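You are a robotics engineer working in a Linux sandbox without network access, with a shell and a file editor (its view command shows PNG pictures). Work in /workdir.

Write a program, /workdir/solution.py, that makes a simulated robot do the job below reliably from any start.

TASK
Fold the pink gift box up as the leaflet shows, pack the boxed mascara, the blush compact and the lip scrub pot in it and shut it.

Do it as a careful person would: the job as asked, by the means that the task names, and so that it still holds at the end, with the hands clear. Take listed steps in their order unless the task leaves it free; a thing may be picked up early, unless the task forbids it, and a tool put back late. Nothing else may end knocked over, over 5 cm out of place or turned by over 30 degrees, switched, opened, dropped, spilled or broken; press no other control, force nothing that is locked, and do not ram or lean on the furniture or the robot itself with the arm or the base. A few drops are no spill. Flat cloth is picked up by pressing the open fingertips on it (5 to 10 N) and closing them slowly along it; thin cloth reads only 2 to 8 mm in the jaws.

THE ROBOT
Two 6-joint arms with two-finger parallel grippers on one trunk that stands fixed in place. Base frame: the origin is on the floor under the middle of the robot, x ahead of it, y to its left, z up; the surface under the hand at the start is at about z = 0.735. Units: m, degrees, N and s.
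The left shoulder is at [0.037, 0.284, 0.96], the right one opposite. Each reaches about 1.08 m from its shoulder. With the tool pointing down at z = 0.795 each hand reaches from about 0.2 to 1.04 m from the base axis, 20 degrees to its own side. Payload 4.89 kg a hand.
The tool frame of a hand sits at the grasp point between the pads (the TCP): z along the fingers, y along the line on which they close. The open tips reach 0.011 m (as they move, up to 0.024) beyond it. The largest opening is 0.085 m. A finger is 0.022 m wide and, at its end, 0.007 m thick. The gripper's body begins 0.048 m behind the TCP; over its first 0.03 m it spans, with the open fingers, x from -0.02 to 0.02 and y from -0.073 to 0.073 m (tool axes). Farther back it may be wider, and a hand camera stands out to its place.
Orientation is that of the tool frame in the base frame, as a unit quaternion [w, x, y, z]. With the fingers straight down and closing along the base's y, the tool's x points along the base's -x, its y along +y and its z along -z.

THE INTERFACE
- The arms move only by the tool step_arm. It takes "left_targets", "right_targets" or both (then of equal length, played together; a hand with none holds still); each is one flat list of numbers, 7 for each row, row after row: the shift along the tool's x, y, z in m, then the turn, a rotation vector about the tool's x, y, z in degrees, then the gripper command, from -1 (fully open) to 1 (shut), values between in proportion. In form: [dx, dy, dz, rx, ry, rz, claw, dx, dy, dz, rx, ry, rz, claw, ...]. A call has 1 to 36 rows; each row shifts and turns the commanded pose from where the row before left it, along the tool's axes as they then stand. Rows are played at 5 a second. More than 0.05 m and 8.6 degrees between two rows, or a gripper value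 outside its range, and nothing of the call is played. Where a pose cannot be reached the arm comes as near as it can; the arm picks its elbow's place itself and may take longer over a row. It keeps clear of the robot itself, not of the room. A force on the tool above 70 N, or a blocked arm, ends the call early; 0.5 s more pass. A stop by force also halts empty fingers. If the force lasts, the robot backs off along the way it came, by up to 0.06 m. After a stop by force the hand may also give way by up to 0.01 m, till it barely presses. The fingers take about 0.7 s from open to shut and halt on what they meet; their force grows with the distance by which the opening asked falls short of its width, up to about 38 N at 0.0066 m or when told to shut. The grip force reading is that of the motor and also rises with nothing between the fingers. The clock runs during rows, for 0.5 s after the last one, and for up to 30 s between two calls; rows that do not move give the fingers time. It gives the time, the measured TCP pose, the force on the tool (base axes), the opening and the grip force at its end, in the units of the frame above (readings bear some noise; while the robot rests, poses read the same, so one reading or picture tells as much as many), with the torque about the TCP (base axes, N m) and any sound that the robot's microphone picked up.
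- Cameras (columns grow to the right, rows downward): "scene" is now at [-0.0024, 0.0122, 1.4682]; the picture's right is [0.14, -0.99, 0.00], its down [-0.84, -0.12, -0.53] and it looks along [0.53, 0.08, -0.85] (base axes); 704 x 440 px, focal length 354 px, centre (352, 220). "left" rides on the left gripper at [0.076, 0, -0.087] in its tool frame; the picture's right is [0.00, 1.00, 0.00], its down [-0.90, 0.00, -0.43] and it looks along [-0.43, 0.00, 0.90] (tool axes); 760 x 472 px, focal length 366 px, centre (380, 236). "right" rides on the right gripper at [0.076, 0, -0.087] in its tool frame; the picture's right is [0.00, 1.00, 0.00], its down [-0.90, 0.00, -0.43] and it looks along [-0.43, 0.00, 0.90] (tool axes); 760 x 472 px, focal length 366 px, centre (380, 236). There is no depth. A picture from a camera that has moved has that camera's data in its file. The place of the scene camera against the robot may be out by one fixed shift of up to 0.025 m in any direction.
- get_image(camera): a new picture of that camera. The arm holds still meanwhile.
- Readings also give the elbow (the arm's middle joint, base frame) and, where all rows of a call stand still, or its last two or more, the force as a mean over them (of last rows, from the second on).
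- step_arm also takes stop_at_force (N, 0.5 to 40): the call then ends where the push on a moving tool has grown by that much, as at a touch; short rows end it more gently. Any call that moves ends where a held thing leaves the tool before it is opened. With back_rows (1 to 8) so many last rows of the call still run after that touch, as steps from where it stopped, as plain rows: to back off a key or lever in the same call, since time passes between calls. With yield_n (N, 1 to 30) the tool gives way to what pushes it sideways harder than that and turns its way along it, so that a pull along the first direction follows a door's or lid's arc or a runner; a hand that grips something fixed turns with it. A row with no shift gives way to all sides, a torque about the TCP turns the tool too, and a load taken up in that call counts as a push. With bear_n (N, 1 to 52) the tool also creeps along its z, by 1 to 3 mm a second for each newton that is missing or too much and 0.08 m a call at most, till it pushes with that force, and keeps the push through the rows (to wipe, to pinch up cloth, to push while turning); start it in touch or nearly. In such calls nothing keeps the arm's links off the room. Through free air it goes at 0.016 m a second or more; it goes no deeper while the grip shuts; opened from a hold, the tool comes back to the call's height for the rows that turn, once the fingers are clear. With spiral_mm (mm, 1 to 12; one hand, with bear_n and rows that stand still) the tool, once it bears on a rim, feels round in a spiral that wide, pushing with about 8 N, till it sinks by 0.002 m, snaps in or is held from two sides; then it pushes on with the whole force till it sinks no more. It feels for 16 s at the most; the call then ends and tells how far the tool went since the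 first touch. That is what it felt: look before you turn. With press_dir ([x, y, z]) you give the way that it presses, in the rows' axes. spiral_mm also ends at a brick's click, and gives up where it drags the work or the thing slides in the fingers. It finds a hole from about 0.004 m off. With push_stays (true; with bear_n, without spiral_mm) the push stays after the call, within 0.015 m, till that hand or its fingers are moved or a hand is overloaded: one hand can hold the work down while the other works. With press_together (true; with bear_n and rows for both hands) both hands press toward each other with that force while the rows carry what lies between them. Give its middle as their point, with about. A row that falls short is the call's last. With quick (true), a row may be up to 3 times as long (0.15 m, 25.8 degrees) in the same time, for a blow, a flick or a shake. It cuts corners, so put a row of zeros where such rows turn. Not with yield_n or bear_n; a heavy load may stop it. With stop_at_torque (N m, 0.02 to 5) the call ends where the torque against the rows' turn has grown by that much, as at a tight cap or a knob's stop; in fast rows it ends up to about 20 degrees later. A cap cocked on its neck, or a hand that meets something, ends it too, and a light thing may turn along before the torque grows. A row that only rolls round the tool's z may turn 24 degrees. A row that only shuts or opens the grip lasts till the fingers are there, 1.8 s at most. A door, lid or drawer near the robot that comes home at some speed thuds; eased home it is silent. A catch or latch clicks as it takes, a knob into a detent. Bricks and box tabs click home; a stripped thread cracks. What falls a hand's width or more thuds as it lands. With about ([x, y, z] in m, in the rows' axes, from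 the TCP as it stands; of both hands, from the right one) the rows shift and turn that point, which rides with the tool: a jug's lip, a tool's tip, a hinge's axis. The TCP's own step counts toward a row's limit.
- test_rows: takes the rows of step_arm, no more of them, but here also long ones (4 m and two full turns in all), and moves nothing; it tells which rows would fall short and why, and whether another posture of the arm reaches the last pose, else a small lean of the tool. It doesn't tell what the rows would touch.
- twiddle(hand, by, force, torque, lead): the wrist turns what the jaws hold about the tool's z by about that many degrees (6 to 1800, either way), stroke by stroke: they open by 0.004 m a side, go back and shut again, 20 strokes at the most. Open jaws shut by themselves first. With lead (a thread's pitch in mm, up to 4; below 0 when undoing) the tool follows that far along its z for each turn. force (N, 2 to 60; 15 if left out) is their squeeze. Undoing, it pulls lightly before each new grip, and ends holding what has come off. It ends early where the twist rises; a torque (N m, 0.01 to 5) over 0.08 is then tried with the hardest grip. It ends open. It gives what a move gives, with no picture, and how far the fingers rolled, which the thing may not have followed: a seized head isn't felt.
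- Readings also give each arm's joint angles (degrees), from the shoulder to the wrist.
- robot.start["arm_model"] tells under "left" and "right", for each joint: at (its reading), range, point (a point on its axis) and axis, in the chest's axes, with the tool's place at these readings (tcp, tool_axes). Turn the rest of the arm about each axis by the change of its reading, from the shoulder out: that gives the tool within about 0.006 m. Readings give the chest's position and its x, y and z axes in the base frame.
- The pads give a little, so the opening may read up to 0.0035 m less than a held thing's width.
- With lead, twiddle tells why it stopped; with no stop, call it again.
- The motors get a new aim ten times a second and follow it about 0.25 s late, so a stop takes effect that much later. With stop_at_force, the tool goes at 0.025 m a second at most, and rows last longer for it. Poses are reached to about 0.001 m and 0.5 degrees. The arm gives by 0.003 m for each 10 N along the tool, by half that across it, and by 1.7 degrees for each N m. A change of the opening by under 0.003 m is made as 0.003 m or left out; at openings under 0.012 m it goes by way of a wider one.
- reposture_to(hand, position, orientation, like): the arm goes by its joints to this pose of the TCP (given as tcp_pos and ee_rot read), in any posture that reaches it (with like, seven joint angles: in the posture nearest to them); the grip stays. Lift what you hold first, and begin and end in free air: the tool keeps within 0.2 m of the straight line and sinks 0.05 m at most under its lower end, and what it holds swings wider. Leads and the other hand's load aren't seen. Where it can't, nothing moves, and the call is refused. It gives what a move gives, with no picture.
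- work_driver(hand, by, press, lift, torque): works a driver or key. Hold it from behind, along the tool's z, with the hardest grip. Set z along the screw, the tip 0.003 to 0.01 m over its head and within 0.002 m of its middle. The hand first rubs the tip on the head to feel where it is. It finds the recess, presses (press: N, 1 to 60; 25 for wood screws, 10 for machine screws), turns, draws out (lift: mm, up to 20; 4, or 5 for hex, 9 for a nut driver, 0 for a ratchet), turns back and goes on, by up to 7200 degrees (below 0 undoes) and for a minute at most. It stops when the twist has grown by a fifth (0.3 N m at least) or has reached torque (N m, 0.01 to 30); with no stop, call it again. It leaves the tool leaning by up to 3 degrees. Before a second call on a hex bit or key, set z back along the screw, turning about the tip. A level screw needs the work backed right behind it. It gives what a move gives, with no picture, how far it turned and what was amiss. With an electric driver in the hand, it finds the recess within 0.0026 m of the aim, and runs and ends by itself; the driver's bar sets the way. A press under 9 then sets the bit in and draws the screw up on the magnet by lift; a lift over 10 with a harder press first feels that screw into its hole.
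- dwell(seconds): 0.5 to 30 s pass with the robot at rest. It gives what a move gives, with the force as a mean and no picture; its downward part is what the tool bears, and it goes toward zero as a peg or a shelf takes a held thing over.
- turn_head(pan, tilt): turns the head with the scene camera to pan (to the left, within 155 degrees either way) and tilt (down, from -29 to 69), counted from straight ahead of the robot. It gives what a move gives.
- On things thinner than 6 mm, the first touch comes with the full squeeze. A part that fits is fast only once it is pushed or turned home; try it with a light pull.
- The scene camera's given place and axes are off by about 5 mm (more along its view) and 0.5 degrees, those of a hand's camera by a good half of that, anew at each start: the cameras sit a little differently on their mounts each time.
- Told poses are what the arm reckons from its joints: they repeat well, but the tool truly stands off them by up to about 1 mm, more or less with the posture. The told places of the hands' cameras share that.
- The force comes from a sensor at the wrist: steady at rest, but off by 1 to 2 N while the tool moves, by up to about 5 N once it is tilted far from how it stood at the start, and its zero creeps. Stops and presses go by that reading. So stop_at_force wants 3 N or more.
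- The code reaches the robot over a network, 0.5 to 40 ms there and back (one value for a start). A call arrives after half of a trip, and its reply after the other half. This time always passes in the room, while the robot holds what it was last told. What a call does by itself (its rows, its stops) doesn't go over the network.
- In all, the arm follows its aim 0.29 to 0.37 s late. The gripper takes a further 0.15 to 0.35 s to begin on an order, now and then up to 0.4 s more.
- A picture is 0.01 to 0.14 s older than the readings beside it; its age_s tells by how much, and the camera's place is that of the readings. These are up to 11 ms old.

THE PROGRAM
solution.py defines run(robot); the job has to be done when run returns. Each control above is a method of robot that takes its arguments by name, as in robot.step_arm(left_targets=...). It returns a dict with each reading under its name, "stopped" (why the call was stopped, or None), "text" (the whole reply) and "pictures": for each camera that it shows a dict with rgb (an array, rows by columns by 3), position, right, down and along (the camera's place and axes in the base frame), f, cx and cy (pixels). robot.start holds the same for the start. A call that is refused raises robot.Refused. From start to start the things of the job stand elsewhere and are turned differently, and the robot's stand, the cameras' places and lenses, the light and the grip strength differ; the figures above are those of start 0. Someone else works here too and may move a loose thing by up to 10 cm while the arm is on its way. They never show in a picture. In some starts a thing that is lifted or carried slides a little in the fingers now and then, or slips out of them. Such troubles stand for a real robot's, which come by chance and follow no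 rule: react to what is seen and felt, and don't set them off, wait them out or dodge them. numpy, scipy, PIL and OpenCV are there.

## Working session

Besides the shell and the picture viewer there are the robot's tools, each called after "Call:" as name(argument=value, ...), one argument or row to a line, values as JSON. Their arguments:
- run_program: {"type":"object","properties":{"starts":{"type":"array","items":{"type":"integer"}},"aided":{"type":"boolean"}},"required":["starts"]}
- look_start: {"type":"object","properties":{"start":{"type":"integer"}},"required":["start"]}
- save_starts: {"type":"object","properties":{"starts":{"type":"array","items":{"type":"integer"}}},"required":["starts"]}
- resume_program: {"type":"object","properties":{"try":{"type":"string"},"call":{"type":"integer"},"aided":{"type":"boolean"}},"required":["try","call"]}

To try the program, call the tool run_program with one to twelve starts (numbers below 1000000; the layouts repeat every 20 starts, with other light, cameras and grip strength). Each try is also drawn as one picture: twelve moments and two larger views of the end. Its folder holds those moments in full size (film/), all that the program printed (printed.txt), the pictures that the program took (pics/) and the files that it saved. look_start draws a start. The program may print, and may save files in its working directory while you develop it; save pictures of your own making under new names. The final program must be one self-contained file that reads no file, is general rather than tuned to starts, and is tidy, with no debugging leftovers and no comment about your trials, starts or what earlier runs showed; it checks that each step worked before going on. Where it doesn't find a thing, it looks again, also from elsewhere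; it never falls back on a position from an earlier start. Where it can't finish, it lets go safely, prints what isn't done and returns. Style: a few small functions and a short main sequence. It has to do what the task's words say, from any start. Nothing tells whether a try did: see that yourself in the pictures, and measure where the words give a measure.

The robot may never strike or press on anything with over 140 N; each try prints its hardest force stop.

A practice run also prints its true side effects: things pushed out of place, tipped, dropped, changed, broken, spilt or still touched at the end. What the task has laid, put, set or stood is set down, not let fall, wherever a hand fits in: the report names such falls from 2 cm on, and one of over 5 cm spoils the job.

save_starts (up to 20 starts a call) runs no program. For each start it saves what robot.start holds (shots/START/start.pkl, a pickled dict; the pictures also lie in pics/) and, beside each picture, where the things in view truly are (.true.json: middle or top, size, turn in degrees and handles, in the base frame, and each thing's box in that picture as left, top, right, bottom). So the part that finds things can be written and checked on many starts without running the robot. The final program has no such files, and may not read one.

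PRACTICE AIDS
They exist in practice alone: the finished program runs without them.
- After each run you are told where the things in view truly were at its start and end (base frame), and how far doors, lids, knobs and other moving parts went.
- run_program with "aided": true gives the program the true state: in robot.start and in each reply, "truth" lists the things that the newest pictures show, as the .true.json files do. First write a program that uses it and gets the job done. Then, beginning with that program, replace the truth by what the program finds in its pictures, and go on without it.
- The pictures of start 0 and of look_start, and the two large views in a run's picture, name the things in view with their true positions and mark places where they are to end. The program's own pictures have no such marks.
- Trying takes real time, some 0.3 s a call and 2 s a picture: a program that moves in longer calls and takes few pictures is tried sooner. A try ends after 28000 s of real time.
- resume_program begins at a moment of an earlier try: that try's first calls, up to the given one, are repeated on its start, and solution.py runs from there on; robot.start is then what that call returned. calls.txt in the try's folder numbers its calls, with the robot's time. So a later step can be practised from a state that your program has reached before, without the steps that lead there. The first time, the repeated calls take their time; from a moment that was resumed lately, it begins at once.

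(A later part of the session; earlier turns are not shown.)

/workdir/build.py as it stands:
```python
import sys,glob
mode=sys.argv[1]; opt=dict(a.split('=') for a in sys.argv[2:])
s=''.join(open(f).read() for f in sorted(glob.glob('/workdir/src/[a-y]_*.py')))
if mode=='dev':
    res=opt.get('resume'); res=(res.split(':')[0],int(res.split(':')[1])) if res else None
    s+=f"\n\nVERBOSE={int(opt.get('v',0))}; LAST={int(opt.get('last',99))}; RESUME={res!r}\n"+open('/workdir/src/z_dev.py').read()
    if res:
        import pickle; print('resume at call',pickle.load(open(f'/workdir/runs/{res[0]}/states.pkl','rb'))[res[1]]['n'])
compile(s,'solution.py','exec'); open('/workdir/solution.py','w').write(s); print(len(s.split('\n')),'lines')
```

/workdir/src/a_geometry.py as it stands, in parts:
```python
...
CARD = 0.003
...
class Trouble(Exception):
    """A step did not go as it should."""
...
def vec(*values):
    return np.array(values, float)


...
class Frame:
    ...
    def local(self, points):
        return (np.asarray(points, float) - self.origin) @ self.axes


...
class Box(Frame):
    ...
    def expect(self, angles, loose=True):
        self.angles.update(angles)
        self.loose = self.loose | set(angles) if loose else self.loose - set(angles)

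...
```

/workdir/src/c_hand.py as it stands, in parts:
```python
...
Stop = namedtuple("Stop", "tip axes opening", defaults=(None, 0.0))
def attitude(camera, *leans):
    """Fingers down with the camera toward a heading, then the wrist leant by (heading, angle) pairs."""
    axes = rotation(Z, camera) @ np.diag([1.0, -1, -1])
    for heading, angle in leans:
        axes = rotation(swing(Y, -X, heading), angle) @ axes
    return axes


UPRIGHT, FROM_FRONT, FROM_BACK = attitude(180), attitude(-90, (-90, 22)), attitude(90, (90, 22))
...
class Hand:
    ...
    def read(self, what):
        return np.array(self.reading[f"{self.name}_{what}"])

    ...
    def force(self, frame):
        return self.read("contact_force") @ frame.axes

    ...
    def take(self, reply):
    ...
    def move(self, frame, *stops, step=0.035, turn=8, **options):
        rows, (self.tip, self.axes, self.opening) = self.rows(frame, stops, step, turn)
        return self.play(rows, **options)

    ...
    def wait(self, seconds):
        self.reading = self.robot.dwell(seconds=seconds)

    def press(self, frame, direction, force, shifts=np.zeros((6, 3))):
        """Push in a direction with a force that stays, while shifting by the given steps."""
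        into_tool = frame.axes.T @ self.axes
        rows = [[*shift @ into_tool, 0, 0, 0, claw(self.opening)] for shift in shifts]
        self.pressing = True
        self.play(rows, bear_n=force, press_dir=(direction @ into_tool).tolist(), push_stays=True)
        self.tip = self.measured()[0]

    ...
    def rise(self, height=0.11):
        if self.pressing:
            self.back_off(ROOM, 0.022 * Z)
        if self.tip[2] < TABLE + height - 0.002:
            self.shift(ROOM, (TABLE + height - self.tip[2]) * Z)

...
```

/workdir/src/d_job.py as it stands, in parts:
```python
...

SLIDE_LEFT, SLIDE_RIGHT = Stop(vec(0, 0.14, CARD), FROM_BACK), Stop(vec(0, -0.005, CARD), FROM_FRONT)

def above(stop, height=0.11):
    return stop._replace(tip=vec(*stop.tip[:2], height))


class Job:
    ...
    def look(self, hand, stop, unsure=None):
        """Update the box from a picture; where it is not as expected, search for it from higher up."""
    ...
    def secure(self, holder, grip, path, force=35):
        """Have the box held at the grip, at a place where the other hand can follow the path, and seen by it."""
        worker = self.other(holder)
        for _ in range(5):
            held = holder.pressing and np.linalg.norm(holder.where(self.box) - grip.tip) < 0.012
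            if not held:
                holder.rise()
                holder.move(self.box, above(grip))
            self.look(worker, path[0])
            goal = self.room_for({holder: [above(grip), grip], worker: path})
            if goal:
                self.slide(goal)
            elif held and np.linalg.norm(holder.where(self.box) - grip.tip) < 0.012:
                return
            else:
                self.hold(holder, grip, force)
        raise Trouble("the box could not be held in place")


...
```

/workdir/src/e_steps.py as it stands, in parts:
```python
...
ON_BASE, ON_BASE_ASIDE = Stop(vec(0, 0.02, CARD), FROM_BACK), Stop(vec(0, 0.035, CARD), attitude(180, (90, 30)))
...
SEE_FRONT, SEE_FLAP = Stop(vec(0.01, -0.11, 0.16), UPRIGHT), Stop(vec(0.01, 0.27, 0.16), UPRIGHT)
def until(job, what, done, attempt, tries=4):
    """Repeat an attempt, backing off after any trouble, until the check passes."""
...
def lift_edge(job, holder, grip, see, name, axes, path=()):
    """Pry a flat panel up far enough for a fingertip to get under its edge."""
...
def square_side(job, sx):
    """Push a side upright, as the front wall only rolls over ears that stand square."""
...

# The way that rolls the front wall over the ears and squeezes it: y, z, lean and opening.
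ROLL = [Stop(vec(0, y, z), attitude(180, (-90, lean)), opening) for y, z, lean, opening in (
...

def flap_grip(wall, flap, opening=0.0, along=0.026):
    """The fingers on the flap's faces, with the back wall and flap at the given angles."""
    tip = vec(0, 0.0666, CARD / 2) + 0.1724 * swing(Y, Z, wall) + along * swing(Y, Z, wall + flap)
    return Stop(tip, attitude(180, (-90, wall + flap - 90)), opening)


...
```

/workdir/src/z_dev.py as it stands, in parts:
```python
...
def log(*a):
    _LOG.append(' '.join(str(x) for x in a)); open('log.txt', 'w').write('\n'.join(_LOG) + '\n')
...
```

View /workdir/runs/046_start19/film.png

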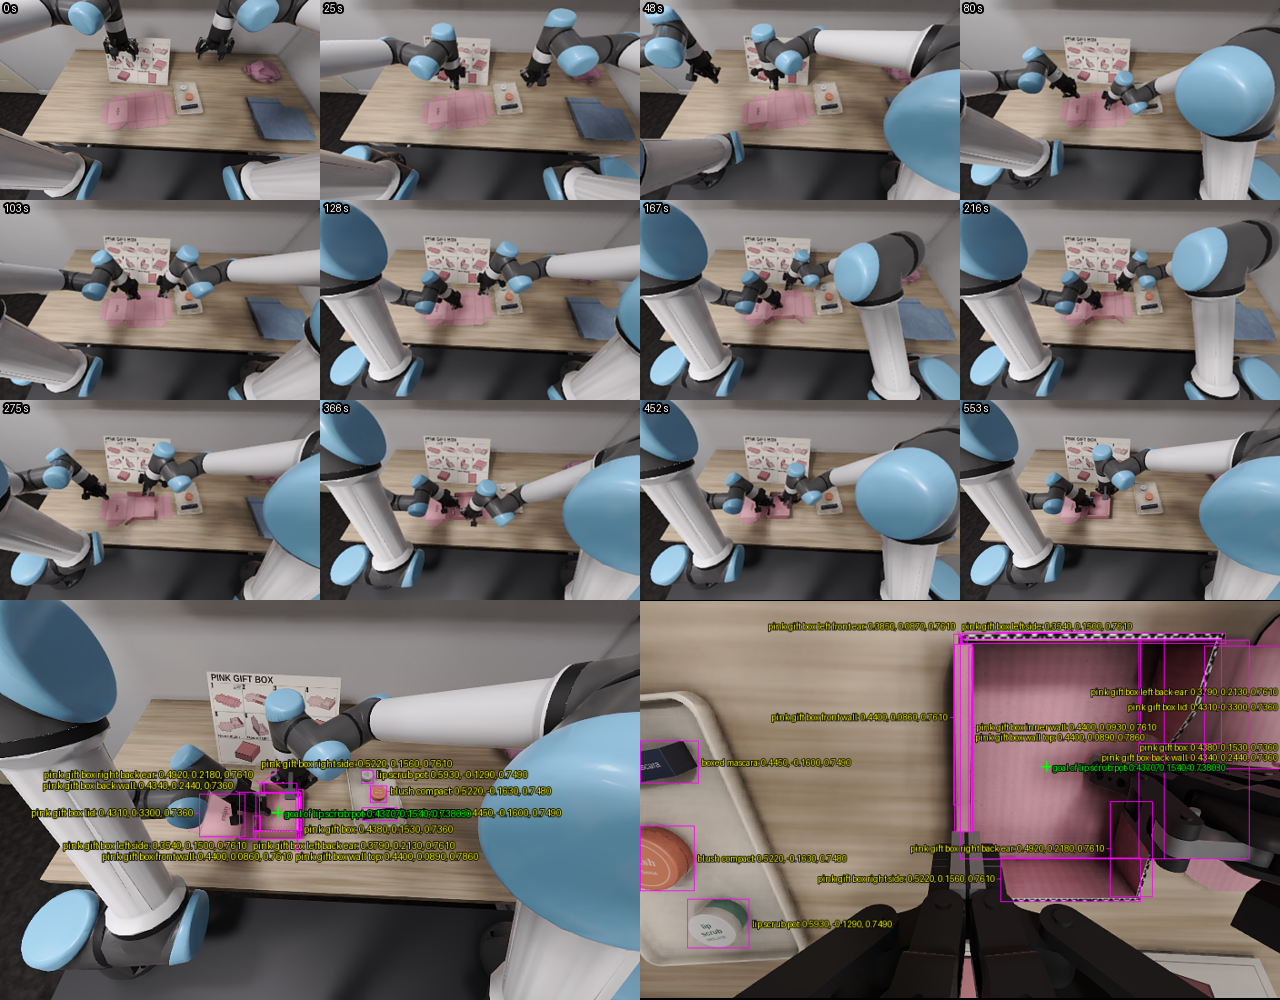

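```bash
cd /workdir; sed -n '/#215 slide/,$p' runs/046_start19/log.txt | cut -c1-150 | grep -v ' look ' | sed 's/^ *//' | head -120
```

```text
#215 slide [0.434 0.121 4.498] -> [0.43 0.16 0.  ] tests 16
#216 l move [ 0.1 34.  13.8] F[ 0.2  1.  -0.2] w0.0 g32.4 
#217 l move [ -0.2  34.5 110.5] F[0.7 0.  0.7] w0.0 g32.1 
#218 l move [  2.3 140.1  12.7] F[-0.   1.   0.3] w0.0 g32.5 
#219 l press [  2.1 140.2   6.9] F[-1.   0.4  8.6] w0.0 g33.8 
#220 r move [-3.1 -4.7 12. ] F[1.7 1.3 0.1] w0.0 g35.0 
#221 r press [-3.5 -4.7  7.3] F[ 0.  -2.2  7.3] w0.0 g32.8 
#223 l move [  2.  138.7  23.1] F[0.3 0.8 0.2] w0.0 g31.8 
#224 l move [  1.7 138.6 110.3] F[0.1 0.4 0. ] w0.0 g31.9 
#225 r move [-3.6 -5.6 28.2] F[ 1.2  0.6 -1.5] w0.0 g34.8 
#226 r move [ -2.3  -5.7 110.5] F[ 1.1  1.1 -0.9] w0.0 g34.5 
#227 l move [  0.3  35.  110.5] F[0.4 0.6 0.6] w0.0 g32.1 
#228 r move [  10.7 -110.2  160.5] F[-0.9  0.9  0. ] w0.0 g34.3 
#229 r wait [  10.6 -110.   160.3] F[-0.8  0.9  0. ] w0.0 g34.5 
#232 l move [-0.4 34.4 12.3] F[0.8 0.6 0.5] w0.0 g32.2 
#233 l press [-0.2 34.7  3.2] F[-5.7  0.6 34.8] w0.0 g31.7 
#234 r move [   9.2 -110.   159.9] F[-0.4  0.8  0.3] w0.0 g33.8 
#235 r wait [   9.7 -110.1  160.2] F[-0.4  0.8  0. ] w0.0 g34.7 
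#238 r move [  -0.4 -183.1    8.2] F[0.  0.4 0.6] w0.0 g34.9 
#239 r move [  -0.  -182.5    0.6] F[0.9 0.8 0.5] w0.0 g34.4 
#240 r move [  -0.2 -179.3    0.5] F[ 1.6 -0.5  2.8] w0.0 g34.1 
#241 r press [  -0.4 -173.7    0.7] F[-0.8 -7.2  3.5] w0.0 g34.2 
#242 r press [  -0.4 -173.1    0.6] F[ -0.4 -10.7   4.3] w0.0 g34.5 
#243 r press [  -0.2 -171.9   10.1] F[  0.6 -11.1   0.6] w0.0 g34.8 WT=5 IW=5
#244 r press [  -0.3 -168.1   20.9] F[  1.8 -11.4   1.6] w0.0 g34.4 WT=12 IW=11
#245 r press [  -0.3 -162.5   30.8] F[  1.5 -11.6   4.4] w0.0 g34.0 WT=20 IW=17
#246 r press [  -0.4 -153.4   39.9] F[ 1.  -8.   5.5] w0.0 g34.5 WT=21 IW=31
#247 r move [  -0.2 -175.6   38.6] F[ 0.4  0.9 -0.1] w0.0 g34.0 WT=6 IW=11
#248 r move [  -0.7 -175.9  110. ] F[ 0.4  0.1 -0.3] w0.0 g34.3 
#249 r move [  10.3 -110.4  159.6] F[ 0.9  0.3 -0.1] w0.0 g34.5 
#250 r wait [  10.3 -110.4  159.5] F[ 0.6  0.4 -0.1] w0.0 g35.1 
#252 r move [  10.  -110.9  159.5] F[ 0.7  0.2 -0.2] w0.0 g34.7 
#253 r wait [  10.  -110.9  159.5] F[ 0.7  0.6 -0.1] w0.0 g34.5 
#256 r move [   0.4 -190.3   36.5] F[ 0.8  1.2 -1. ] w0.0 g35.0 
#257 r move [   0.  -188.8    4.3] F[ 1.   0.6 -0.5] w0.0 g34.7 
#258 r move [   0.5 -174.8    4.2] F[-1.2 -5.   0.7] w0.0 g34.2 
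#259 r move [   0.7 -166.2   21.2] F[ -0.1 -12.8   6.3] w0.0 g34.0 WT=14 IW=26
#260 r move [   0.9 -152.8   39.3] F[ 1.3 -3.3  0.7] w0.0 g34.4 FW=6 WT=22 IW=32
#261 r move [   1.1 -129.9   62.6] F[ 0.9 -0.7 -1.8] w0.0 g34.7 FW=25 WT=24
#262 r move [  0.7 -99.3  72.5] F[ 1.9 -1.5  1.4] w0.0205 g0.0 FW=50 WT=28
#263 r move [  1.  -75.4  63. ] F[1.4 0.5 2.6] w0.0369 g0.9 FW=67 WT=36 IW=38
#264 r move [  0.8 -56.1  48.4] F[2.9 1.  2.2] w0.0399 g1.3 FW=80 WT=56
#265 r move [  0.9 -49.2  37.2] F[2.2 1.1 3.1] w0.0399 g1.4 RFE=91 FW=89 WT=71
#266 ! stopped in row 4 (right hand): the held thing left the tool; the commanded pose is now the measured one
#266 r move [  0.9 -51.5  30.4] F[2.4 0.8 1.2] w0.0327 g1.9 RS=89 WT=91 IW=36
#267 r move [  0.4 -51.3  29.4] F[1.3 0.3 3.2] w0.0323 g1.1 WT=93
#268 ! stopped in row 2 (right hand): the held thing left the tool; the commanded pose is now the measured one
#268 r move [  0.4 -54.2  23.9] F[2.  3.4 0.5] w0.027 g0.9 RFE=90 WT=96 IW=49
#269 r move [  0.4 -54.5  23.6] F[1.9 4.1 1.1] w0.0274 g1.8 
#270 r move [  0.1 -57.4  22.7] F[1.4 3.3 6.5] w0.0198 g29.8 IW=62
#271 r move [  0.1 -57.6  22.7] F[1.5 5.6 5.8] w0.0194 g42.2 IW=65
#272 r move [ -0.2 -59.7  23.2] F[1.7 3.7 6.2] w0.0152 g25.7 WT=78 IW=90
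#273 r move [  0.1 -60.2  24.1] F[0.6 3.9 8.5] w0.0144 g42.8 WT=76 IW=94
#274 r move [  0.3 -62.7  99.8] F[ 0.6  0.9 -0.2] w0.035 g0.0 WT=70 IW=109
#275 r move [   9.8 -110.8  159.5] F[ 0.3  0.8 -0.1] w0.0 g32.8 
#276 r wait [   9.7 -110.6  159.3] F[ 0.4  0.9 -0.1] w0.0 g33.7 
#278 r move [ -0.4 -61.2  62.3] F[0.  0.6 0.5] w0.0 g33.7 
#279 r press [ -0.3 -61.2  54.4] F[-1.8 -1.2  4.8] w0.0 g33.4 
#280 r press [ -0.2 -60.5  53.6] F[-6.5 -4.6 23.6] w0.0 g33.0 
#281 r move [ -0.  -61.4  65.6] F[ 0.5  1.  -0.4] w0.0 g33.0 
#282 r move [ -0.4 -61.1 109.4] F[0.3 1.  0. ] w0.0 g33.6 
#283 r move [   9.6 -109.9  160. ] F[0.8 0.3 0.2] w0.0 g33.4 
#284 r wait [  10.  -110.1  159.4] F[0.3 0.9 0. ] w0.0 g33.2 
#287 r move [   0.4 -190.3   35.8] F[ 1.2  1.7 -0.5] w0.0 g33.5 
#288 r move [   0.2 -130.5   62.2] F[ 1.   0.9 -1.1] w0.0 g33.6 
#289 r move [ -0.1 -99.8  71.2] F[ 1.6  1.4 -1.1] w0.0201 g0.0 
#290 r move [ -0.1 -76.3  61.2] F[ 2.3  1.8 -1. ] w0.0369 g0.1 
#291 r move [ -0.2 -57.5  46.1] F[ 1.2  1.7 -1.5] w0.0399 g0.0 
#292 r move [  0.3 -50.6  35.9] F[0.4 1.3 0. ] w0.0399 g0.0 
#293 r move [ -0.2 -52.3  28.8] F[0.8 1.  0. ] w0.0327 g0.0 
#294 r move [  0.3 -56.   23.5] F[ 1.1  1.1 -0.1] w0.0247 g0.1 
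#295 r move [ -0.2 -59.6  19.8] F[ 0.8  0.1 -0.2] w0.0186 g0.0 
#296 r move [  0.4 -62.3  19.8] F[3.  0.2 0.1] w0.0099 g34.7 
#297 r move [  0.4 -61.2  20.4] F[ 3.1  3.8 -0.2] w0.0125 g42.9 WT=63 IW=112
#298 r move [  0.4 -62.5  19.7] F[ 2.7 -1.5 -0.6] w0.0091 g24.8 WT=73 IW=107
#299 r move [ -0.3 -62.3 100.1] F[0.4 1.2 0. ] w0.0353 g0.1 IW=105
#300 r move [  10.2 -111.3  159.6] F[ 0.5  0.1 -0.6] w0.0 g31.5 
#301 r wait [  10.  -110.9  159.4] F[ 0.5  0.2 -0.4] w0.0 g31.7 
#303 r move [   9.9 -110.1  160.9] F[0.6 0.3 0.4] w0.0 g31.8 
#304 r wait [   9.9 -110.1  160.7] F[0.8 0.4 0.2] w0.0 g32.0 WT=74
#307 r move [  -0.7 -190.    35.2] F[ 1.5  1.  -1. ] w0.0 g31.6 
#308 r move [  -0.1 -130.1   61.6] F[ 2.   1.  -1.3] w0.0 g31.5 
#309 r move [ -0.2 -99.1  70.7] F[ 1.8  1.6 -2.3] w0.0213 g0.1 
#310 r move [  0.4 -76.9  60.6] F[ 0.9  1.2 -1. ] w0.0372 g0.0 
#311 r move [  0.  -57.2  46.1] F[ 1.1  1.8 -1.9] w0.0403 g0.0 
#312 r move [ -0.1 -50.6  35. ] F[ 1.4  1.6 -0.3] w0.0403 g0.1 
#313 r move [  0.  -52.5  28.5] F[ 0.6  1.6 -0.5] w0.0323 g0.1 
#314 r move [ -0.2 -55.3  23.1] F[ 1.5  0.8 -0.3] w0.0258 g0.0 
#315 r move [  0.2 -59.3  19.2] F[0.8 0.6 0. ] w0.0182 g0.2 
#316 r move [ -0.3 -61.7  19.3] F[-2.4 -1.1  0.3] w0.0099 g34.0 WT=78 IW=103
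#317 r move [ -0.1 -60.3  20.1] F[ 2.2  7.8 -0.6] w0.0125 g42.7 WT=70 IW=108
#318 r move [ -0.1 -62.1  19.2] F[-1.6  1.7 -0.2] w0.0095 g24.6 WT=79 IW=101
#319 r move [ -0.3 -62.1  99.7] F[ 1.5  0.8 -0.6] w0.0353 g0.0 
#320 r move [   9.9 -110.7  159.4] F[ 0.9  0.8 -0.4] w0.0 g34.7 
#321 r wait [   9.8 -110.4  159.1] F[ 0.9  0.8 -0.2] w0.0 g34.5 
#323 r move [ -0.7 -61.5  62.1] F[0.  0.3 0.2] w0.0 g34.8 
#324 > heard: click, click
#324 r press [ -0.1 -61.3  53.2] F[-0.4 -0.7  5.4] w0.0 g34.9 IW=98
#325 r press [ -0.2 -60.1  52. ] F[-3.9 -2.5 23.9] w0.0 g33.3 WT=89 IW=90
#326 r move [ -0.3 -61.4  62.7] F[ 0.2  1.2 -1.3] w0.0 g34.5 
#327 r move [ -0.8 -62.1 110.6] F[ 1.   1.1 -0.5] w0.0 g34.4 
== end #327 553s real 904s err(0.1,-1.1,-0.2) LBE=92/91 RBE=90/90
```

```bash
cd /workdir
python - <<'E'
import re
p='src/e_steps.py'; s=open(p).read()
a=s.index("# The way that rolls the front wall"); b=s.index("def flap_grip")
s=s[:a]+'''def wall_stops(*keys):
    return [Stop(vec(0, y, z), attitude(180, (-90, lean)), opening) for y, z, lean, opening in keys]


# The ways that roll the front wall over the ears and squeeze it, as y, z, lean and opening.
ROLL = wall_stops((-0.190, 0.035, 20, 0), (-0.188, 0.0035, 20, 0), (-0.172, 0.0035, 20, 0), (-0.162, 0.018, 20, 0),
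                  (-0.151, 0.038, 20, 0), (-0.130, 0.062, 25, 0), (-0.099, 0.071, 32, 0.02), (-0.076, 0.061, 35, 0.036),
                  (-0.057, 0.0466, 30, 0.04), (-0.0497, 0.0355, 20, 0.039), (-0.052, 0.0285, 12, 0.0325))
SQUEEZE = wall_stops((-0.055, 0.0235, 8, 0.026), (-0.0585, 0.02, 3, 0.0185), (-0.0595, 0.0205, 3, 0.004),
                     (-0.0605, 0.021, 9, 0.004), (-0.0615, 0.0205, 0, 0.004), (-0.0615, 0.0205, 0, 0.004),
                     (-0.061, 0.0205, 5, 0.004), (-0.0615, 0.02, -2, 0.004), (-0.0615, 0.02, -2, 0.004))


def follow_wall(hand, box, stops):
    """Follow a way along the front wall unless it jams, then open and rise."""
    hand.move(box, above(stops[0]), stops[0], step=0.02)
    try:
        for stop in stops[1:]:
            for _ in range(3):
                with suppress(Slipped):
                    hand.move(box, stop, step=0.004, turn=2)
                    break
            if np.linalg.norm(hand.force(box)) > 28:
                raise Trouble("the front wall jams")
    finally:
        opened = Stop(box.local(hand.tip), None, 0.035)
        with suppress(Slipped):
            hand.move(box, opened, opened, opened)
        hand.move(box, above(opened), step=0.015)


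def roll_wall(job):
    box, hand = job.box, job.right
    for sx, name in ((1, "right side"), (-1, "left side")):
        if box.angles[name] < 88:
            square_side(job, sx)
    if box.angles["wall top"] + box.angles["inner wall"] < 15:
        lift_edge(job, job.left, ON_BASE_ASIDE, SEE_FRONT, "inner wall", UPRIGHT, ROLL)
    job.secure(job.left, ON_BASE_ASIDE, [SEE_FRONT, *ROLL, *SQUEEZE])
    try:
        follow_wall(hand, box, ROLL[0 if box.angles["front wall"] < 30 else 5:] + SQUEEZE)
        for _ in range(4):
            hand.move(box, Stop(vec(0, -0.061, 0.11), UPRIGHT), Stop(vec(0, -0.061, 0.061)))
            if not hand.move(box, Stop(vec(0, -0.061, 0.047)), step=0.001, stop_at_force=4):
                break
            hand.press(box, -Z, 25, np.zeros((12, 3)))
            hand.rise()
            if hand.heard.count("click") > 1:
                break
            follow_wall(hand, box, SQUEEZE)
    finally:
        hand.rise()
        box.expect({"front wall": 89, "wall top": 85, "inner wall": 95})
        job.look(hand, SEE_FRONT, None if hand.heard else "front wall")


def fold_front_wall(job):
    job.right.heard = ""
    until(job, "locking the front wall", lambda: job.right.heard.count("click") > 1, lambda: roll_wall(job))
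    square = ("front wall", "wall top", "inner wall", "left side", "right side", "left front ear", "right front ear")
    job.box.expect(dict.fromkeys(square, 90.0), loose=False)


'''+s[b:]
open(p,'w').write(s)
p='src/d_job.py'; s=open(p).read()
s=s.replace("Stop(vec(0, 0.14, CARD), FROM_BACK), Stop(vec(0, -0.005","Stop(vec(0, 0.2, CARD), FROM_BACK), Stop(vec(0, -0.005")
s=s.replace("        for _ in range(5):\n            held","        for _ in range(7):\n            held")
open(p,'w').write(s)
p='src/c_hand.py'; s=open(p).read()
s=s.replace("self.reading = self.robot.dwell(seconds=seconds)","self.take(self.robot.dwell(seconds=seconds))")
open(p,'w').write(s)
E
python build.py dev v=1
```

```text
1242 lines
```

Call:
run_program(
  starts=[19,9,3,7],
  aided=true,
)

```text
start 19: the program ran to its end; ended at 491 s after 295 calls; force stops 0; side effects: gift is still touched; picture: runs/047_start19/film.png
truly, at the start (base frame, m): pink gift box middle [0.432, 0.113, 0.736], turned 10.0 degrees; boxed mascara middle [0.445, -0.16, 0.749], turned 102.0 degrees; pink gift box inside top [0.431, 0.114, 0.738], turned 10.0 degrees; blush compact middle [0.522, -0.163, 0.748], turned 85.0 degrees; lip scrub pot middle [0.593, -0.129, 0.749], turned 106.0 degrees; gift box leaflet middle [0.724, 0.186, 0.868], turned -92.0 degrees; pink gift box right back ear middle [0.522, 0.221, 0.736], turned to 0.0 degrees (shut 90.0, open 0.0); pink gift box right side middle [0.539, 0.132, 0.736], turned to -0.0 degrees (shut 90.0, open 0.0); pink gift box back wall middle [0.415, 0.202, 0.736], turned to -0.0 degrees (shut 90.0, open 0.0); pink gift box right lid wing middle [0.496, 0.308, 0.736], turned to 0.0 degrees (shut 90.0, open 0.0); spares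 tray middle [0.523, -0.151, 0.743], turned 97.0 degrees; pink gift box lid middle [0.4, 0.287, 0.736], turned to -0.0 degrees (shut 90.0, open 0.0); pink gift box right front ear middle [0.555, 0.041, 0.736], turned to -0.0 degrees (shut 90.0, open 0.0); pink gift box front wall middle [0.448, 0.023, 0.736], turned to -0.0 degrees (shut 90.0, open 0.0); pink gift box wall top middle [0.453, -0.005, 0.736], turned to -0.0 degrees (shut 90.0, open 0.0); pink gift box inner wall middle [0.458, -0.032, 0.736], turned to 0.0 degrees (shut 90.0, open 0.0)
truly, at the end (base frame, m): pink gift box middle [0.449, 0.167, 0.736], turned 2.0 degrees; boxed mascara middle [0.445, -0.16, 0.749], turned 102.0 degrees; pink gift box inside top [0.449, 0.169, 0.738], turned 2.0 degrees; blush compact middle [0.522, -0.163, 0.748], turned 85.0 degrees; lip scrub pot middle [0.593, -0.129, 0.749], turned 106.0 degrees; pink gift box back wall middle [0.445, 0.258, 0.737], turned to 0.3 degrees (shut 90.0, open 0.0); pink gift box left back ear middle [0.39, 0.228, 0.761], turned to 90.4 degrees (shut 90.0, open 0.0); pink gift box right back ear middle [0.503, 0.232, 0.761], turned to 90.4 degrees (shut 90.0, open 0.0); pink gift box left side middle [0.365, 0.164, 0.761], turned to 90.0 degrees (shut 90.0, open 0.0); pink gift box right side middle [0.533, 0.17, 0.761], turned to 89.2 degrees (shut 90.0, open 0.0); pink gift box inner wall middle [0.451, 0.107, 0.761], turned to 89.6 degrees (shut 90.0, open 0.0); pink gift box wall top middle [0.451, 0.103, 0.786], turned to 89.6 degrees (shut 90.0, open 0.0); pink gift box front wall middle [0.451, 0.1, 0.761], turned to 89.4 degrees (shut 90.0, open 0.0); pink gift box left front ear middle [0.396, 0.101, 0.761], turned to 89.6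 degrees (shut 90.0, open 0.0); pink gift box right front ear middle [0.506, 0.106, 0.761], turned to 89.6 degrees (shut 90.0, open 0.0); pink gift box lid middle [0.442, 0.344, 0.737], turned to -0.4 degrees (shut 90.0, open 0.0)
truly, parts that move: pink gift box right back ear turns from 90 (shut) to 0 (open) degrees: 0 at the start, -27.9 to 153.9 on the way, 90.4 at the end; pink gift box right side turns from 90 (shut) to 0 (open) degrees: -0 at the start, -0 to 146.8 on the way, 89.2 at the end; pink gift box back wall turns from 90 (shut) to 0 (open) degrees: -0 at the start, -0 to 0.3 on the way, 0.3 at the end; pink gift box right lid wing turns from 90 (shut) to 0 (open) degrees: 0 at the start, 0 to 0.1 on the way, 0.1 at the end; pink gift box lid turns from 90 (shut) to 0 (open) degrees: -0 at the start, -0.4 to -0 on the way, -0.4 at the end; pink gift box right front ear turns from 90 (shut) to 0 (open) degrees: -0 at the start, -27.9 to 151 on the way, 89.6 at the end; pink gift box front wall turns from 90 (shut) to 0 (open) degrees: -0 at the start, -0 to 90.5 on the way, 89.4 at the end; pink gift box wall top turns from 90 (shut) to 0 (open) degrees: -0 at the start, -0 to 97.5 on the way, 89.6 at the end
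lifting the flap: a pose is out of reach
FAILED in 5 Trouble('a pose is out of reach')

start 9: the program ran to its end; ended at 101 s after 58 calls; force stops 0; side effects: none; picture: runs/047_start9/film.png
truly, at the start (base frame, m): pink gift box middle [0.463, 0.259, 0.736], turned 151.0 degrees; boxed mascara middle [0.401, -0.282, 0.749], turned 169.0 degrees; pink gift box inside top [0.462, 0.258, 0.738], turned 151.0 degrees; blush compact middle [0.433, -0.212, 0.748], turned 152.0 degrees; lip scrub pot middle [0.428, -0.134, 0.749], turned 173.0 degrees; pink gift box left side middle [0.557, 0.206, 0.736], turned to -0.0 degrees (shut 90.0, open 0.0); pink gift box left back ear middle [0.512, 0.127, 0.736], turned to 0.0 degrees (shut 90.0, open 0.0); gift box leaflet middle [0.726, 0.099, 0.868], turned -91.0 degrees; pink gift box back wall middle [0.418, 0.18, 0.736], turned to -0.0 degrees (shut 90.0, open 0.0); pink gift box left front ear middle [0.603, 0.286, 0.736], turned to -0.0 degrees (shut 90.0, open 0.0); spares tray middle [0.422, -0.207, 0.743], turned 164.0 degrees; pink gift box left lid wing middle [0.459, 0.054, 0.736], turned to 0.0 degrees (shut 90.0, open 0.0); pink gift box front wall middle [0.507, 0.339, 0.736], turned to -0.0 degrees (shut 90.0, open 0.0); pink gift box lid middle [0.375, 0.105, 0.736], turned to -0.0 degrees (shut 90.0, open 0.0); pink gift box wall top middle [0.521, 0.363, 0.736], turned to -0.0 degrees (shut 90.0, open 0.0); pink gift box inner wall middle [0.535, 0.387, 0.736], turned to -0.0 degrees (shut 90.0, open 0.0)
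truly, at the end (base frame, m): pink gift box middle [0.404, 0.28, 0.737], turned 134.0 degrees; boxed mascara middle [0.401, -0.282, 0.749], turned 169.0 degrees; pink gift box inside top [0.402, 0.278, 0.738], turned 134.0 degrees; blush compact middle [0.433, -0.212, 0.748], turned 152.0 degrees; lip scrub pot middle [0.428, -0.134, 0.749], turned 173.0 degrees; pink gift box right back ear middle [0.263, 0.293, 0.737], turned to 0.1 degrees (shut 90.0, open 0.0); pink gift box right side middle [0.327, 0.357, 0.737], turned to -0.0 degrees (shut 90.0, open 0.0); pink gift box back wall middle [0.338, 0.216, 0.737], turned to 0.0 degrees (shut 90.0, open 0.0); pink gift box right lid wing middle [0.207, 0.223, 0.737], turned to 0.1 degrees (shut 90.0, open 0.0); pink gift box right front ear middle [0.394, 0.422, 0.737], turned to 0.0 degrees (shut 90.0, open 0.0); pink gift box lid middle [0.277, 0.155, 0.737], turned to -0.0 degrees (shut 90.0, open 0.0); pink gift box front wall middle [0.469, 0.344, 0.736], turned to 0.0 degrees (shut 90.0, open 0.0); pink gift box wall top middle [0.489, 0.363, 0.737], turned to 0.0 degrees (shut 90.0, open 0.0); pink gift box left back ear middle [0.415, 0.139, 0.737], turned to 0.0 degrees (shut 90.0, open 0.0); pink gift box left side middle [0.48, 0.202, 0.737], turned to 0.1 degrees (shut 90.0, open 0.0); pink gift box inner wall middle [0.508, 0.382, 0.737], turned to 0.0 degrees (shut 90.0, open 0.0)
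truly, parts that move: pink gift box left side turns from 90 (shut) to 0 (open) degrees: -0 at the start, -0 to 0.1 on the way, 0.1 at the end; pink gift box left back ear turns from 90 (shut) to 0 (open) degrees: 0 at the start, 0 to 0 on the way, 0 at the end; pink gift box back wall turns from 90 (shut) to 0 (open) degrees: -0 at the start, -0 to -0 on the way, 0 at the end; pink gift box left front ear turns from 90 (shut) to 0 (open) degrees: -0 at the start, -0 to -0 on the way, -0 at the end; pink gift box left lid wing turns from 90 (shut) to 0 (open) degrees: 0 at the start, 0 to 0 on the way, 0 at the end; pink gift box front wall turns from 90 (shut) to 0 (open) degrees: -0 at the start, -0 to -0 on the way, 0 at the end; pink gift box lid turns from 90 (shut) to 0 (open) degrees: -0 at the start, -0 to -0 on the way, -0 at the end; pink gift box wall top turns from 90 (shut) to 0 (open) degrees: -0 at the start, -0 to -0 on the way, 0 at the end
FAILED in 1 Trouble('a pose is out of reach')

start 3: the program ran to its end; ended at 1151 s after 727 calls; force stops 1, the hardest at 70 N; side effects: gift is still touched; picture: runs/047_start3/film.png
truly, at the start (base frame, m): pink gift box middle [0.416, -0.017, 0.736], turned 12.0 degrees; boxed mascara middle [0.295, -0.309, 0.749], turned 89.0 degrees; pink gift box inside top [0.416, -0.015, 0.738], turned 12.0 degrees; blush compact middle [0.37, -0.329, 0.748], turned 72.0 degrees; lip scrub pot middle [0.446, -0.312, 0.749], turned 93.0 degrees; gift box leaflet middle [0.676, 0.106, 0.868], turned -76.0 degrees; pink gift box right side middle [0.523, 0.007, 0.736], turned to -0.0 degrees (shut 90.0, open 0.0); pink gift box right back ear middle [0.503, 0.095, 0.736], turned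 to 0.0 degrees (shut 90.0, open 0.0); pink gift box right front ear middle [0.542, -0.084, 0.736], turned to -0.0 degrees (shut 90.0, open 0.0); pink gift box right lid wing middle [0.473, 0.18, 0.736], turned to 0.0 degrees (shut 90.0, open 0.0); pink gift box back wall middle [0.397, 0.072, 0.736], turned to -0.0 degrees (shut 90.0, open 0.0); pink gift box front wall middle [0.436, -0.106, 0.736], turned to -0.0 degrees (shut 90.0, open 0.0); pink gift box wall top middle [0.442, -0.133, 0.736], turned to -0.0 degrees (shut 90.0, open 0.0); folded shorts middle [0.394, -0.795, 0.759], turned -89.0 degrees; pink gift box inner wall middle [0.448, -0.16, 0.736], turned to 0.0 degrees (shut 90.0, open 0.0); folded shorts middle [0.387, -0.798, 0.743], turned -91.0 degrees
truly, at the end (base frame, m): pink gift box middle [0.378, 0.006, 0.736], turned -1.0 degrees; boxed mascara middle [0.295, -0.309, 0.749], turned 89.0 degrees; pink gift box inside top [0.378, 0.008, 0.738], turned -1.0 degrees; blush compact middle [0.37, -0.329, 0.748], turned 72.0 degrees; lip scrub pot middle [0.446, -0.312, 0.749], turned 93.0 degrees; pink gift box back wall middle [0.38, 0.097, 0.736], turned to 0.0 degrees (shut 90.0, open 0.0); pink gift box left back ear middle [0.323, 0.07, 0.76], turned to 91.1 degrees (shut 90.0, open 0.0); pink gift box right back ear middle [0.437, 0.068, 0.762], turned to 89.3 degrees (shut 90.0, open 0.0); pink gift box left side middle [0.295, 0.007, 0.761], turned to 91.0 degrees (shut 90.0, open 0.0); pink gift box right side middle [0.463, 0.004, 0.761], turned to 87.7 degrees (shut 90.0, open 0.0); pink gift box left front ear middle [0.323, -0.057, 0.76], turned to 89.5 degrees (shut 90.0, open 0.0); pink gift box right front ear middle [0.433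, -0.06, 0.762], turned to 87.4 degrees (shut 90.0, open 0.0); pink gift box inner wall middle [0.377, -0.071, 0.788], turned to 71.3 degrees (shut 90.0, open 0.0); pink gift box front wall middle [0.377, -0.077, 0.755], turned to 47.3 degrees (shut 90.0, open 0.0); pink gift box lid middle [0.381, 0.183, 0.736], turned to -0.0 degrees (shut 90.0, open 0.0); pink gift box wall top middle [0.376, -0.094, 0.776], turned to 40.9 degrees (shut 90.0, open 0.0)
truly, parts that move: pink gift box right side turns from 90 (shut) to 0 (open) degrees: -0 at the start, -0 to 147 on the way, 87.7 at the end; pink gift box right back ear turns from 90 (shut) to 0 (open) degrees: 0 at the start, -28.7 to 151.5 on the way, 89.3 at the end; pink gift box right front ear turns from 90 (shut) to 0 (open) degrees: -0 at the start, -28.8 to 148.2 on the way, 87.4 at the end; pink gift box right lid wing turns from 90 (shut) to 0 (open) degrees: 0 at the start, 0 to 0.1 on the way, 0.1 at the end; pink gift box back wall turns from 90 (shut) to 0 (open) degrees: -0 at the start, -0 to -0 on the way, 0 at the end; pink gift box front wall turns from 90 (shut) to 0 (open) degrees: -0 at the start, -0 to 90.8 on the way, 47.3 at the end; pink gift box wall top turns from 90 (shut) to 0 (open) degrees: -0 at the start, -0 to 71.7 on the way, 40.9 at the end; pink gift box inner wall turns from 90 (shut) to 0 (open) degrees: 0 at the start, 0 to 125.9 on the way, 71.3 at the end
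lifting the left side: the box could not be held in place
locking the front wall: stopped in row 7 (right hand): the force on the tool passed its limit at 70 N (the readings are from after the stop); the commanded pose is now the measured one
locking the front wall: stopped in row 4 (right hand): the held thing left the tool; the commanded pose is now the measured one
FAILED in 4 Trouble('locking the front wall did not work')

start 7: the program ran to its end; ended at 1212 s after 736 calls; force stops 0; side effects: gift is still touched; picture: runs/047_start7/film.png
truly, at the start (base frame, m): pink gift box middle [0.433, 0.191, 0.736], turned 12.0 degrees; boxed mascara middle [0.433, -0.228, 0.749], turned -130.0 degrees; pink gift box inside top [0.433, 0.193, 0.738], turned 12.0 degrees; blush compact middle [0.388, -0.166, 0.748], turned -147.0 degrees; lip scrub pot middle [0.318, -0.131, 0.749], turned -126.0 degrees; gift box leaflet middle [0.668, 0.203, 0.868], turned -84.0 degrees; pink gift box right front ear middle [0.558, 0.122, 0.736], turned to -0.0 degrees (shut 90.0, open 0.0); pink gift box right side middle [0.54, 0.213, 0.736], turned to -0.0 degrees (shut 90.0, open 0.0); pink gift box front wall middle [0.452, 0.102, 0.736], turned to -0.0 degrees (shut 90.0, open 0.0); pink gift box wall top middle [0.457, 0.074, 0.736], turned to -0.0 degrees (shut 90.0, open 0.0); pink gift box inner wall middle [0.463, 0.047, 0.736], turned to 0.0 degrees (shut 90.0, open 0.0); pink gift box right back ear middle [0.521, 0.302, 0.736], turned to 0.0 degrees (shut 90.0, open 0.0); pink gift box back wall middle [0.415, 0.28, 0.736], turned to -0.0 degrees (shut 90.0, open 0.0); pink gift box left front ear middle [0.346, 0.079, 0.736], turned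 to -0.0 degrees (shut 90.0, open 0.0); pink gift box left side middle [0.327, 0.169, 0.736], turned to -0.0 degrees (shut 90.0, open 0.0); pink gift box right lid wing middle [0.493, 0.387, 0.736], turned to 0.0 degrees (shut 90.0, open 0.0)
truly, at the end (base frame, m): pink gift box middle [0.406, 0.183, 0.736], turned 1.0 degrees; boxed mascara middle [0.433, -0.228, 0.749], turned -130.0 degrees; pink gift box inside top [0.406, 0.185, 0.738], turned 1.0 degrees; blush compact middle [0.388, -0.166, 0.748], turned -147.0 degrees; lip scrub pot middle [0.318, -0.131, 0.749], turned -126.0 degrees; pink gift box back wall middle [0.404, 0.275, 0.736], turned to 0.0 degrees (shut 90.0, open 0.0); pink gift box left back ear middle [0.348, 0.246, 0.761], turned to 89.5 degrees (shut 90.0, open 0.0); pink gift box right back ear middle [0.462, 0.248, 0.762], turned to 90.7 degrees (shut 90.0, open 0.0); pink gift box left side middle [0.322, 0.181, 0.761], turned to 90.3 degrees (shut 90.0, open 0.0); pink gift box right side middle [0.491, 0.185, 0.761], turned to 87.5 degrees (shut 90.0, open 0.0); pink gift box left front ear middle [0.353, 0.118, 0.761], turned to 88.5 degrees (shut 90.0, open 0.0); pink gift box right front ear middle [0.463, 0.121, 0.762], turned to 89.2 degrees (shut 90.0, open 0.0); pink gift box inner wall middle [0.408, 0.101, 0.793], turned to 38.7 degrees (shut 90.0, open 0.0); pink gift box front wall middle [0.408, 0.099, 0.754], turned to 44.2 degrees (shut 90.0, open 0.0); pink gift box lid middle [0.402, 0.361, 0.736], turned to -0.0 degrees (shut 90.0, open 0.0); pink gift box wall top middle [0.408, 0.082, 0.774], turned to 56.4 degrees (shut 90.0, open 0.0)
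truly, parts that move: pink gift box right front ear turns from 90 (shut) to 0 (open) degrees: -0 at the start, -27.9 to 151.2 on the way, 89.2 at the end; pink gift box right side turns from 90 (shut) to 0 (open) degrees: -0 at the start, -0 to 146.8 on the way, 87.5 at the end; pink gift box front wall turns from 90 (shut) to 0 (open) degrees: -0 at the start, -0 to 90.5 on the way, 44.2 at the end; pink gift box wall top turns from 90 (shut) to 0 (open) degrees: -0 at the start, -0 to 98.2 on the way, 56.4 at the end; pink gift box inner wall turns from 90 (shut) to 0 (open) degrees: 0 at the start, 0 to 67.4 on the way, 38.7 at the end; pink gift box right back ear turns from 90 (shut) to 0 (open) degrees: 0 at the start, -27.9 to 154.1 on the way, 90.7 at the end; pink gift box back wall turns from 90 (shut) to 0 (open) degrees: -0 at the start, -0 to -0 on the way, 0 at the end; pink gift box left front ear turns from 90 (shut) to 0 (open) degrees: -0 at the start, -68.1 to 150.1 on the way, 88.5 at the end
FAILED in 4 Trouble('locking the front wall did not work')
```

```bash
cd /workdir; for d in runs/047_*; do echo $d; grep '^==' $d/log.txt | cut -c1-100; done
```

```text
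runs/047_start19
== 0 finding the box #0 0s real 0s
== 1 turning the blank #38 55s real 82s
== 2 the sides #38 55s real 82s
== 3 the ears #141 218s real 360s
== 4 the front wall #194 346s real 570s
== 5 the back wall #293 487s real 771s
== end #295 491s real 780s err(-3.5,-12.9,-1.1) LBE=91/90 RBE=91/90
runs/047_start3
== 0 finding the box #0 0s real 0s
== 1 turning the blank #38 61s real 88s
== 2 the sides #38 61s real 88s
== 3 the ears #359 519s real 782s
== 4 the front wall #412 647s real 1026s
== end #727 1151s real 1949s err(-1.0,-1.3,0.1) FW=47/47 IW=95/71 LBE=91/91 LFE=88/90 LS=92/91 RBE=8
runs/047_start7
== 0 finding the box #0 0s real 0s
== 1 turning the blank #38 56s real 76s
== 2 the sides #38 56s real 76s
== 3 the ears #239 346s real 511s
== 4 the front wall #310 496s real 714s
== end #736 1212s real 1998s err(0.6,-1.3,0.0) FW=45/44 IW=95/39 LBE=89/90 LFE=102/88 LS=91/90 RBE=9
runs/047_start9
== 0 finding the box #0 0s real 0s
== 1 turning the blank #38 56s real 75s
== end #58 101s real 137s err(0.0,2.1,-0.2)
```

```bash
cd /workdir
cat > lg.py <<'E'
import sys,re
# lg.py run from to [v]  : compact log
d=sys.argv[1]; a=int(sys.argv[2]); b=int(sys.argv[3]); v=len(sys.argv)>4
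n=0
for l in open(f'/workdir/runs/{d}/log.txt'):
    m=re.search(r'#(\d+)',l)
    if m: n=int(m.group(1))
    if not a<=n<=b: continue
    if l.startswith('      #') and not v: continue
    if v and (' wait ' in l): continue
    l=l.strip()
    if ' look ' in l:
        l=re.sub(r' (\w+)=(-?\d+)/(-?\d+)',lambda m: m.group(0) if abs(int(m.group(2))-int(m.group(3)))>4 else '',l)
    l=re.sub(r'\[ +','[',l); l=re.sub(r' +',' ',l); l=re.sub(r' w0.0 g3\d\.\d','',l); l=l.replace('; the commanded pose is now the measured one','')
    print(l[:230])
E
python lg.py 047_start19 186 400; echo; python lg.py 047_start9 38 400
```

```text
#186 319s look r (0.439,0.119,4.1) a=0.94/296 err(0.4,-1.8,0.1) RBE=-30/-13
#194 346s look r right back ear (0.439,0.119,4.1) a=0.97/301 err(0.2,-2.0,0.1)
== 4 the front wall #194 346s real 570s
#200 355s look r (0.438,0.120,4.0) a=0.95/410 err(-0.3,-0.9,-0.0)
#206 360s look r (0.438,0.120,4.0) a=0.94/399 err(-0.1,-0.8,-0.0)
#214 370s look r (0.439,0.120,3.9) a=0.95/397 err(-0.1,-0.8,0.1)
#222 380s look r (0.439,0.120,3.8) a=0.94/413 err(-0.2,-0.8,0.0)
#223 slide [0.439 0.12 3.839] -> [0.44 0.16 0. ] tests 17
#238 408s look r (0.444,0.153,1.4) a=0.96/378 err(-0.1,-0.5,0.0)
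#244 414s look r (0.444,0.153,1.4) a=0.93/397 err(-0.2,-0.7,0.1)
#258 433s look r inner wall (0.445,0.154,1.2) a=0.93/405 err(-0.3,-1.1,0.0) IW=7
#261 436s look r (0.445,0.154,1.2) a=0.92/372 err(-0.3,-0.9,0.1) IW=7
#273 ! stopped in row 4 (right hand): the held thing left the tool
#287 > heard: click, click
#293 487s look r (0.445,0.154,1.1) a=0.90/252 err(-0.3,-0.8,-0.1) IW=95/90 WT=85/90
== 5 the back wall #293 487s real 771s
#294 > right hand out of reach, approached as far as the arm can: row 10 (row 10: the arm would meet the other arm; short by 0.011 m and 4.0 degrees)
#295 > left hand out of reach, approached as far as the arm can: row 1 (row 1: the arm would meet the other arm; short by 0.006 m and 0.0 degrees)
ile "solution.py", line 524, in back_off
self.shift(frame, by, step=step)
~~~~~~~~~~^^^^^^^^^^^^^^^^^^^^^^
File "solution.py", line 509, in shift
return self.move(frame, Stop(frame.local(self.tip) + by, None, self.opening), **options)
~~~~~~~~~^^^^^^^^^^^^^^^^^^^^^^^^^^^^^^^^^^^^^^^^^^^^^^^^^^^^^^^^^^^^^^^^^^^^^^^^
File "solution.py", line 1211, in g
try: return f(h, *a, **k)
~^^^^^^^^^^^^
File "solution.py", line 506, in move
return self.play(rows, **options)
~~~~~~~~~^^^^^^^^^^^^^^^^^
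File "solution.py", line 491, in play
if self.take(self.robot.step_arm(**targets, **options)):
~~~~~~~~~^^^^^^^^^^^^^^^^^^^^^^^^^^^^^^^^^^^^^^^^^^^
File "solution.py", line 501, in take
raise (Slipped if why and "left the tool" in why else Trouble)(why or "a pose is out of reach")
<run_path>.Trouble: a pose is out of reach
every row is in reach
== end #295 491s real 780s err(-3.5,-12.9,-1.1) LBE=91/90 RBE=91/90

== 1 turning the blank #38 56s real 75s
#39 slide [0.461 0.258 150.369] -> [0.37 0.26 112.369] tests 1
low agreement 0.06 270 [0.36 0.257 113.217]
#56 96s look r (0.402,0.278,134.3) a=0.96/327 err(0.0,2.2,-0.2)
#57 slide [0.402 0.278 134.268] -> [0.4 0.28 96.268] tests 2
#58 > left hand out of reach, approached as far as the arm can: row 10 (row 10: the arm would meet the robot's body; short by 0.004 m and 1.0 degrees)
~~~~~~^^^^^^^^^^^
File "solution.py", line 633, in slide
self.hold(hand, grip, 8)
~~~~~~~~~^^^^^^^^^^^^^^^
File "solution.py", line 623, in hold
hand.move(self.box, above(grip), above(grip, grip.tip[2] + 0.009))
~~~~~~~~~^^^^^^^^^^^^^^^^^^^^^^^^^^^^^^^^^^^^^^^^^^^^^^^^^^^^^^^^^
File "solution.py", line 1211, in g
try: return f(h, *a, **k)
~^^^^^^^^^^^^
File "solution.py", line 506, in move
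return self.play(rows, **options)
~~~~~~~~~^^^^^^^^^^^^^^^^^
File "solution.py", line 491, in play
if self.take(self.robot.step_arm(**targets, **options)):
~~~~~~~~~^^^^^^^^^^^^^^^^^^^^^^^^^^^^^^^^^^^^^^^^^^^
File "solution.py", line 501, in take
raise (Slipped if why and "left the tool" in why else Trouble)(why or "a pose is out of reach")
<run_path>.Trouble: a pose is out of reach
every row is in reach
== end #58 101s real 137s err(0.0,2.1,-0.2)
```

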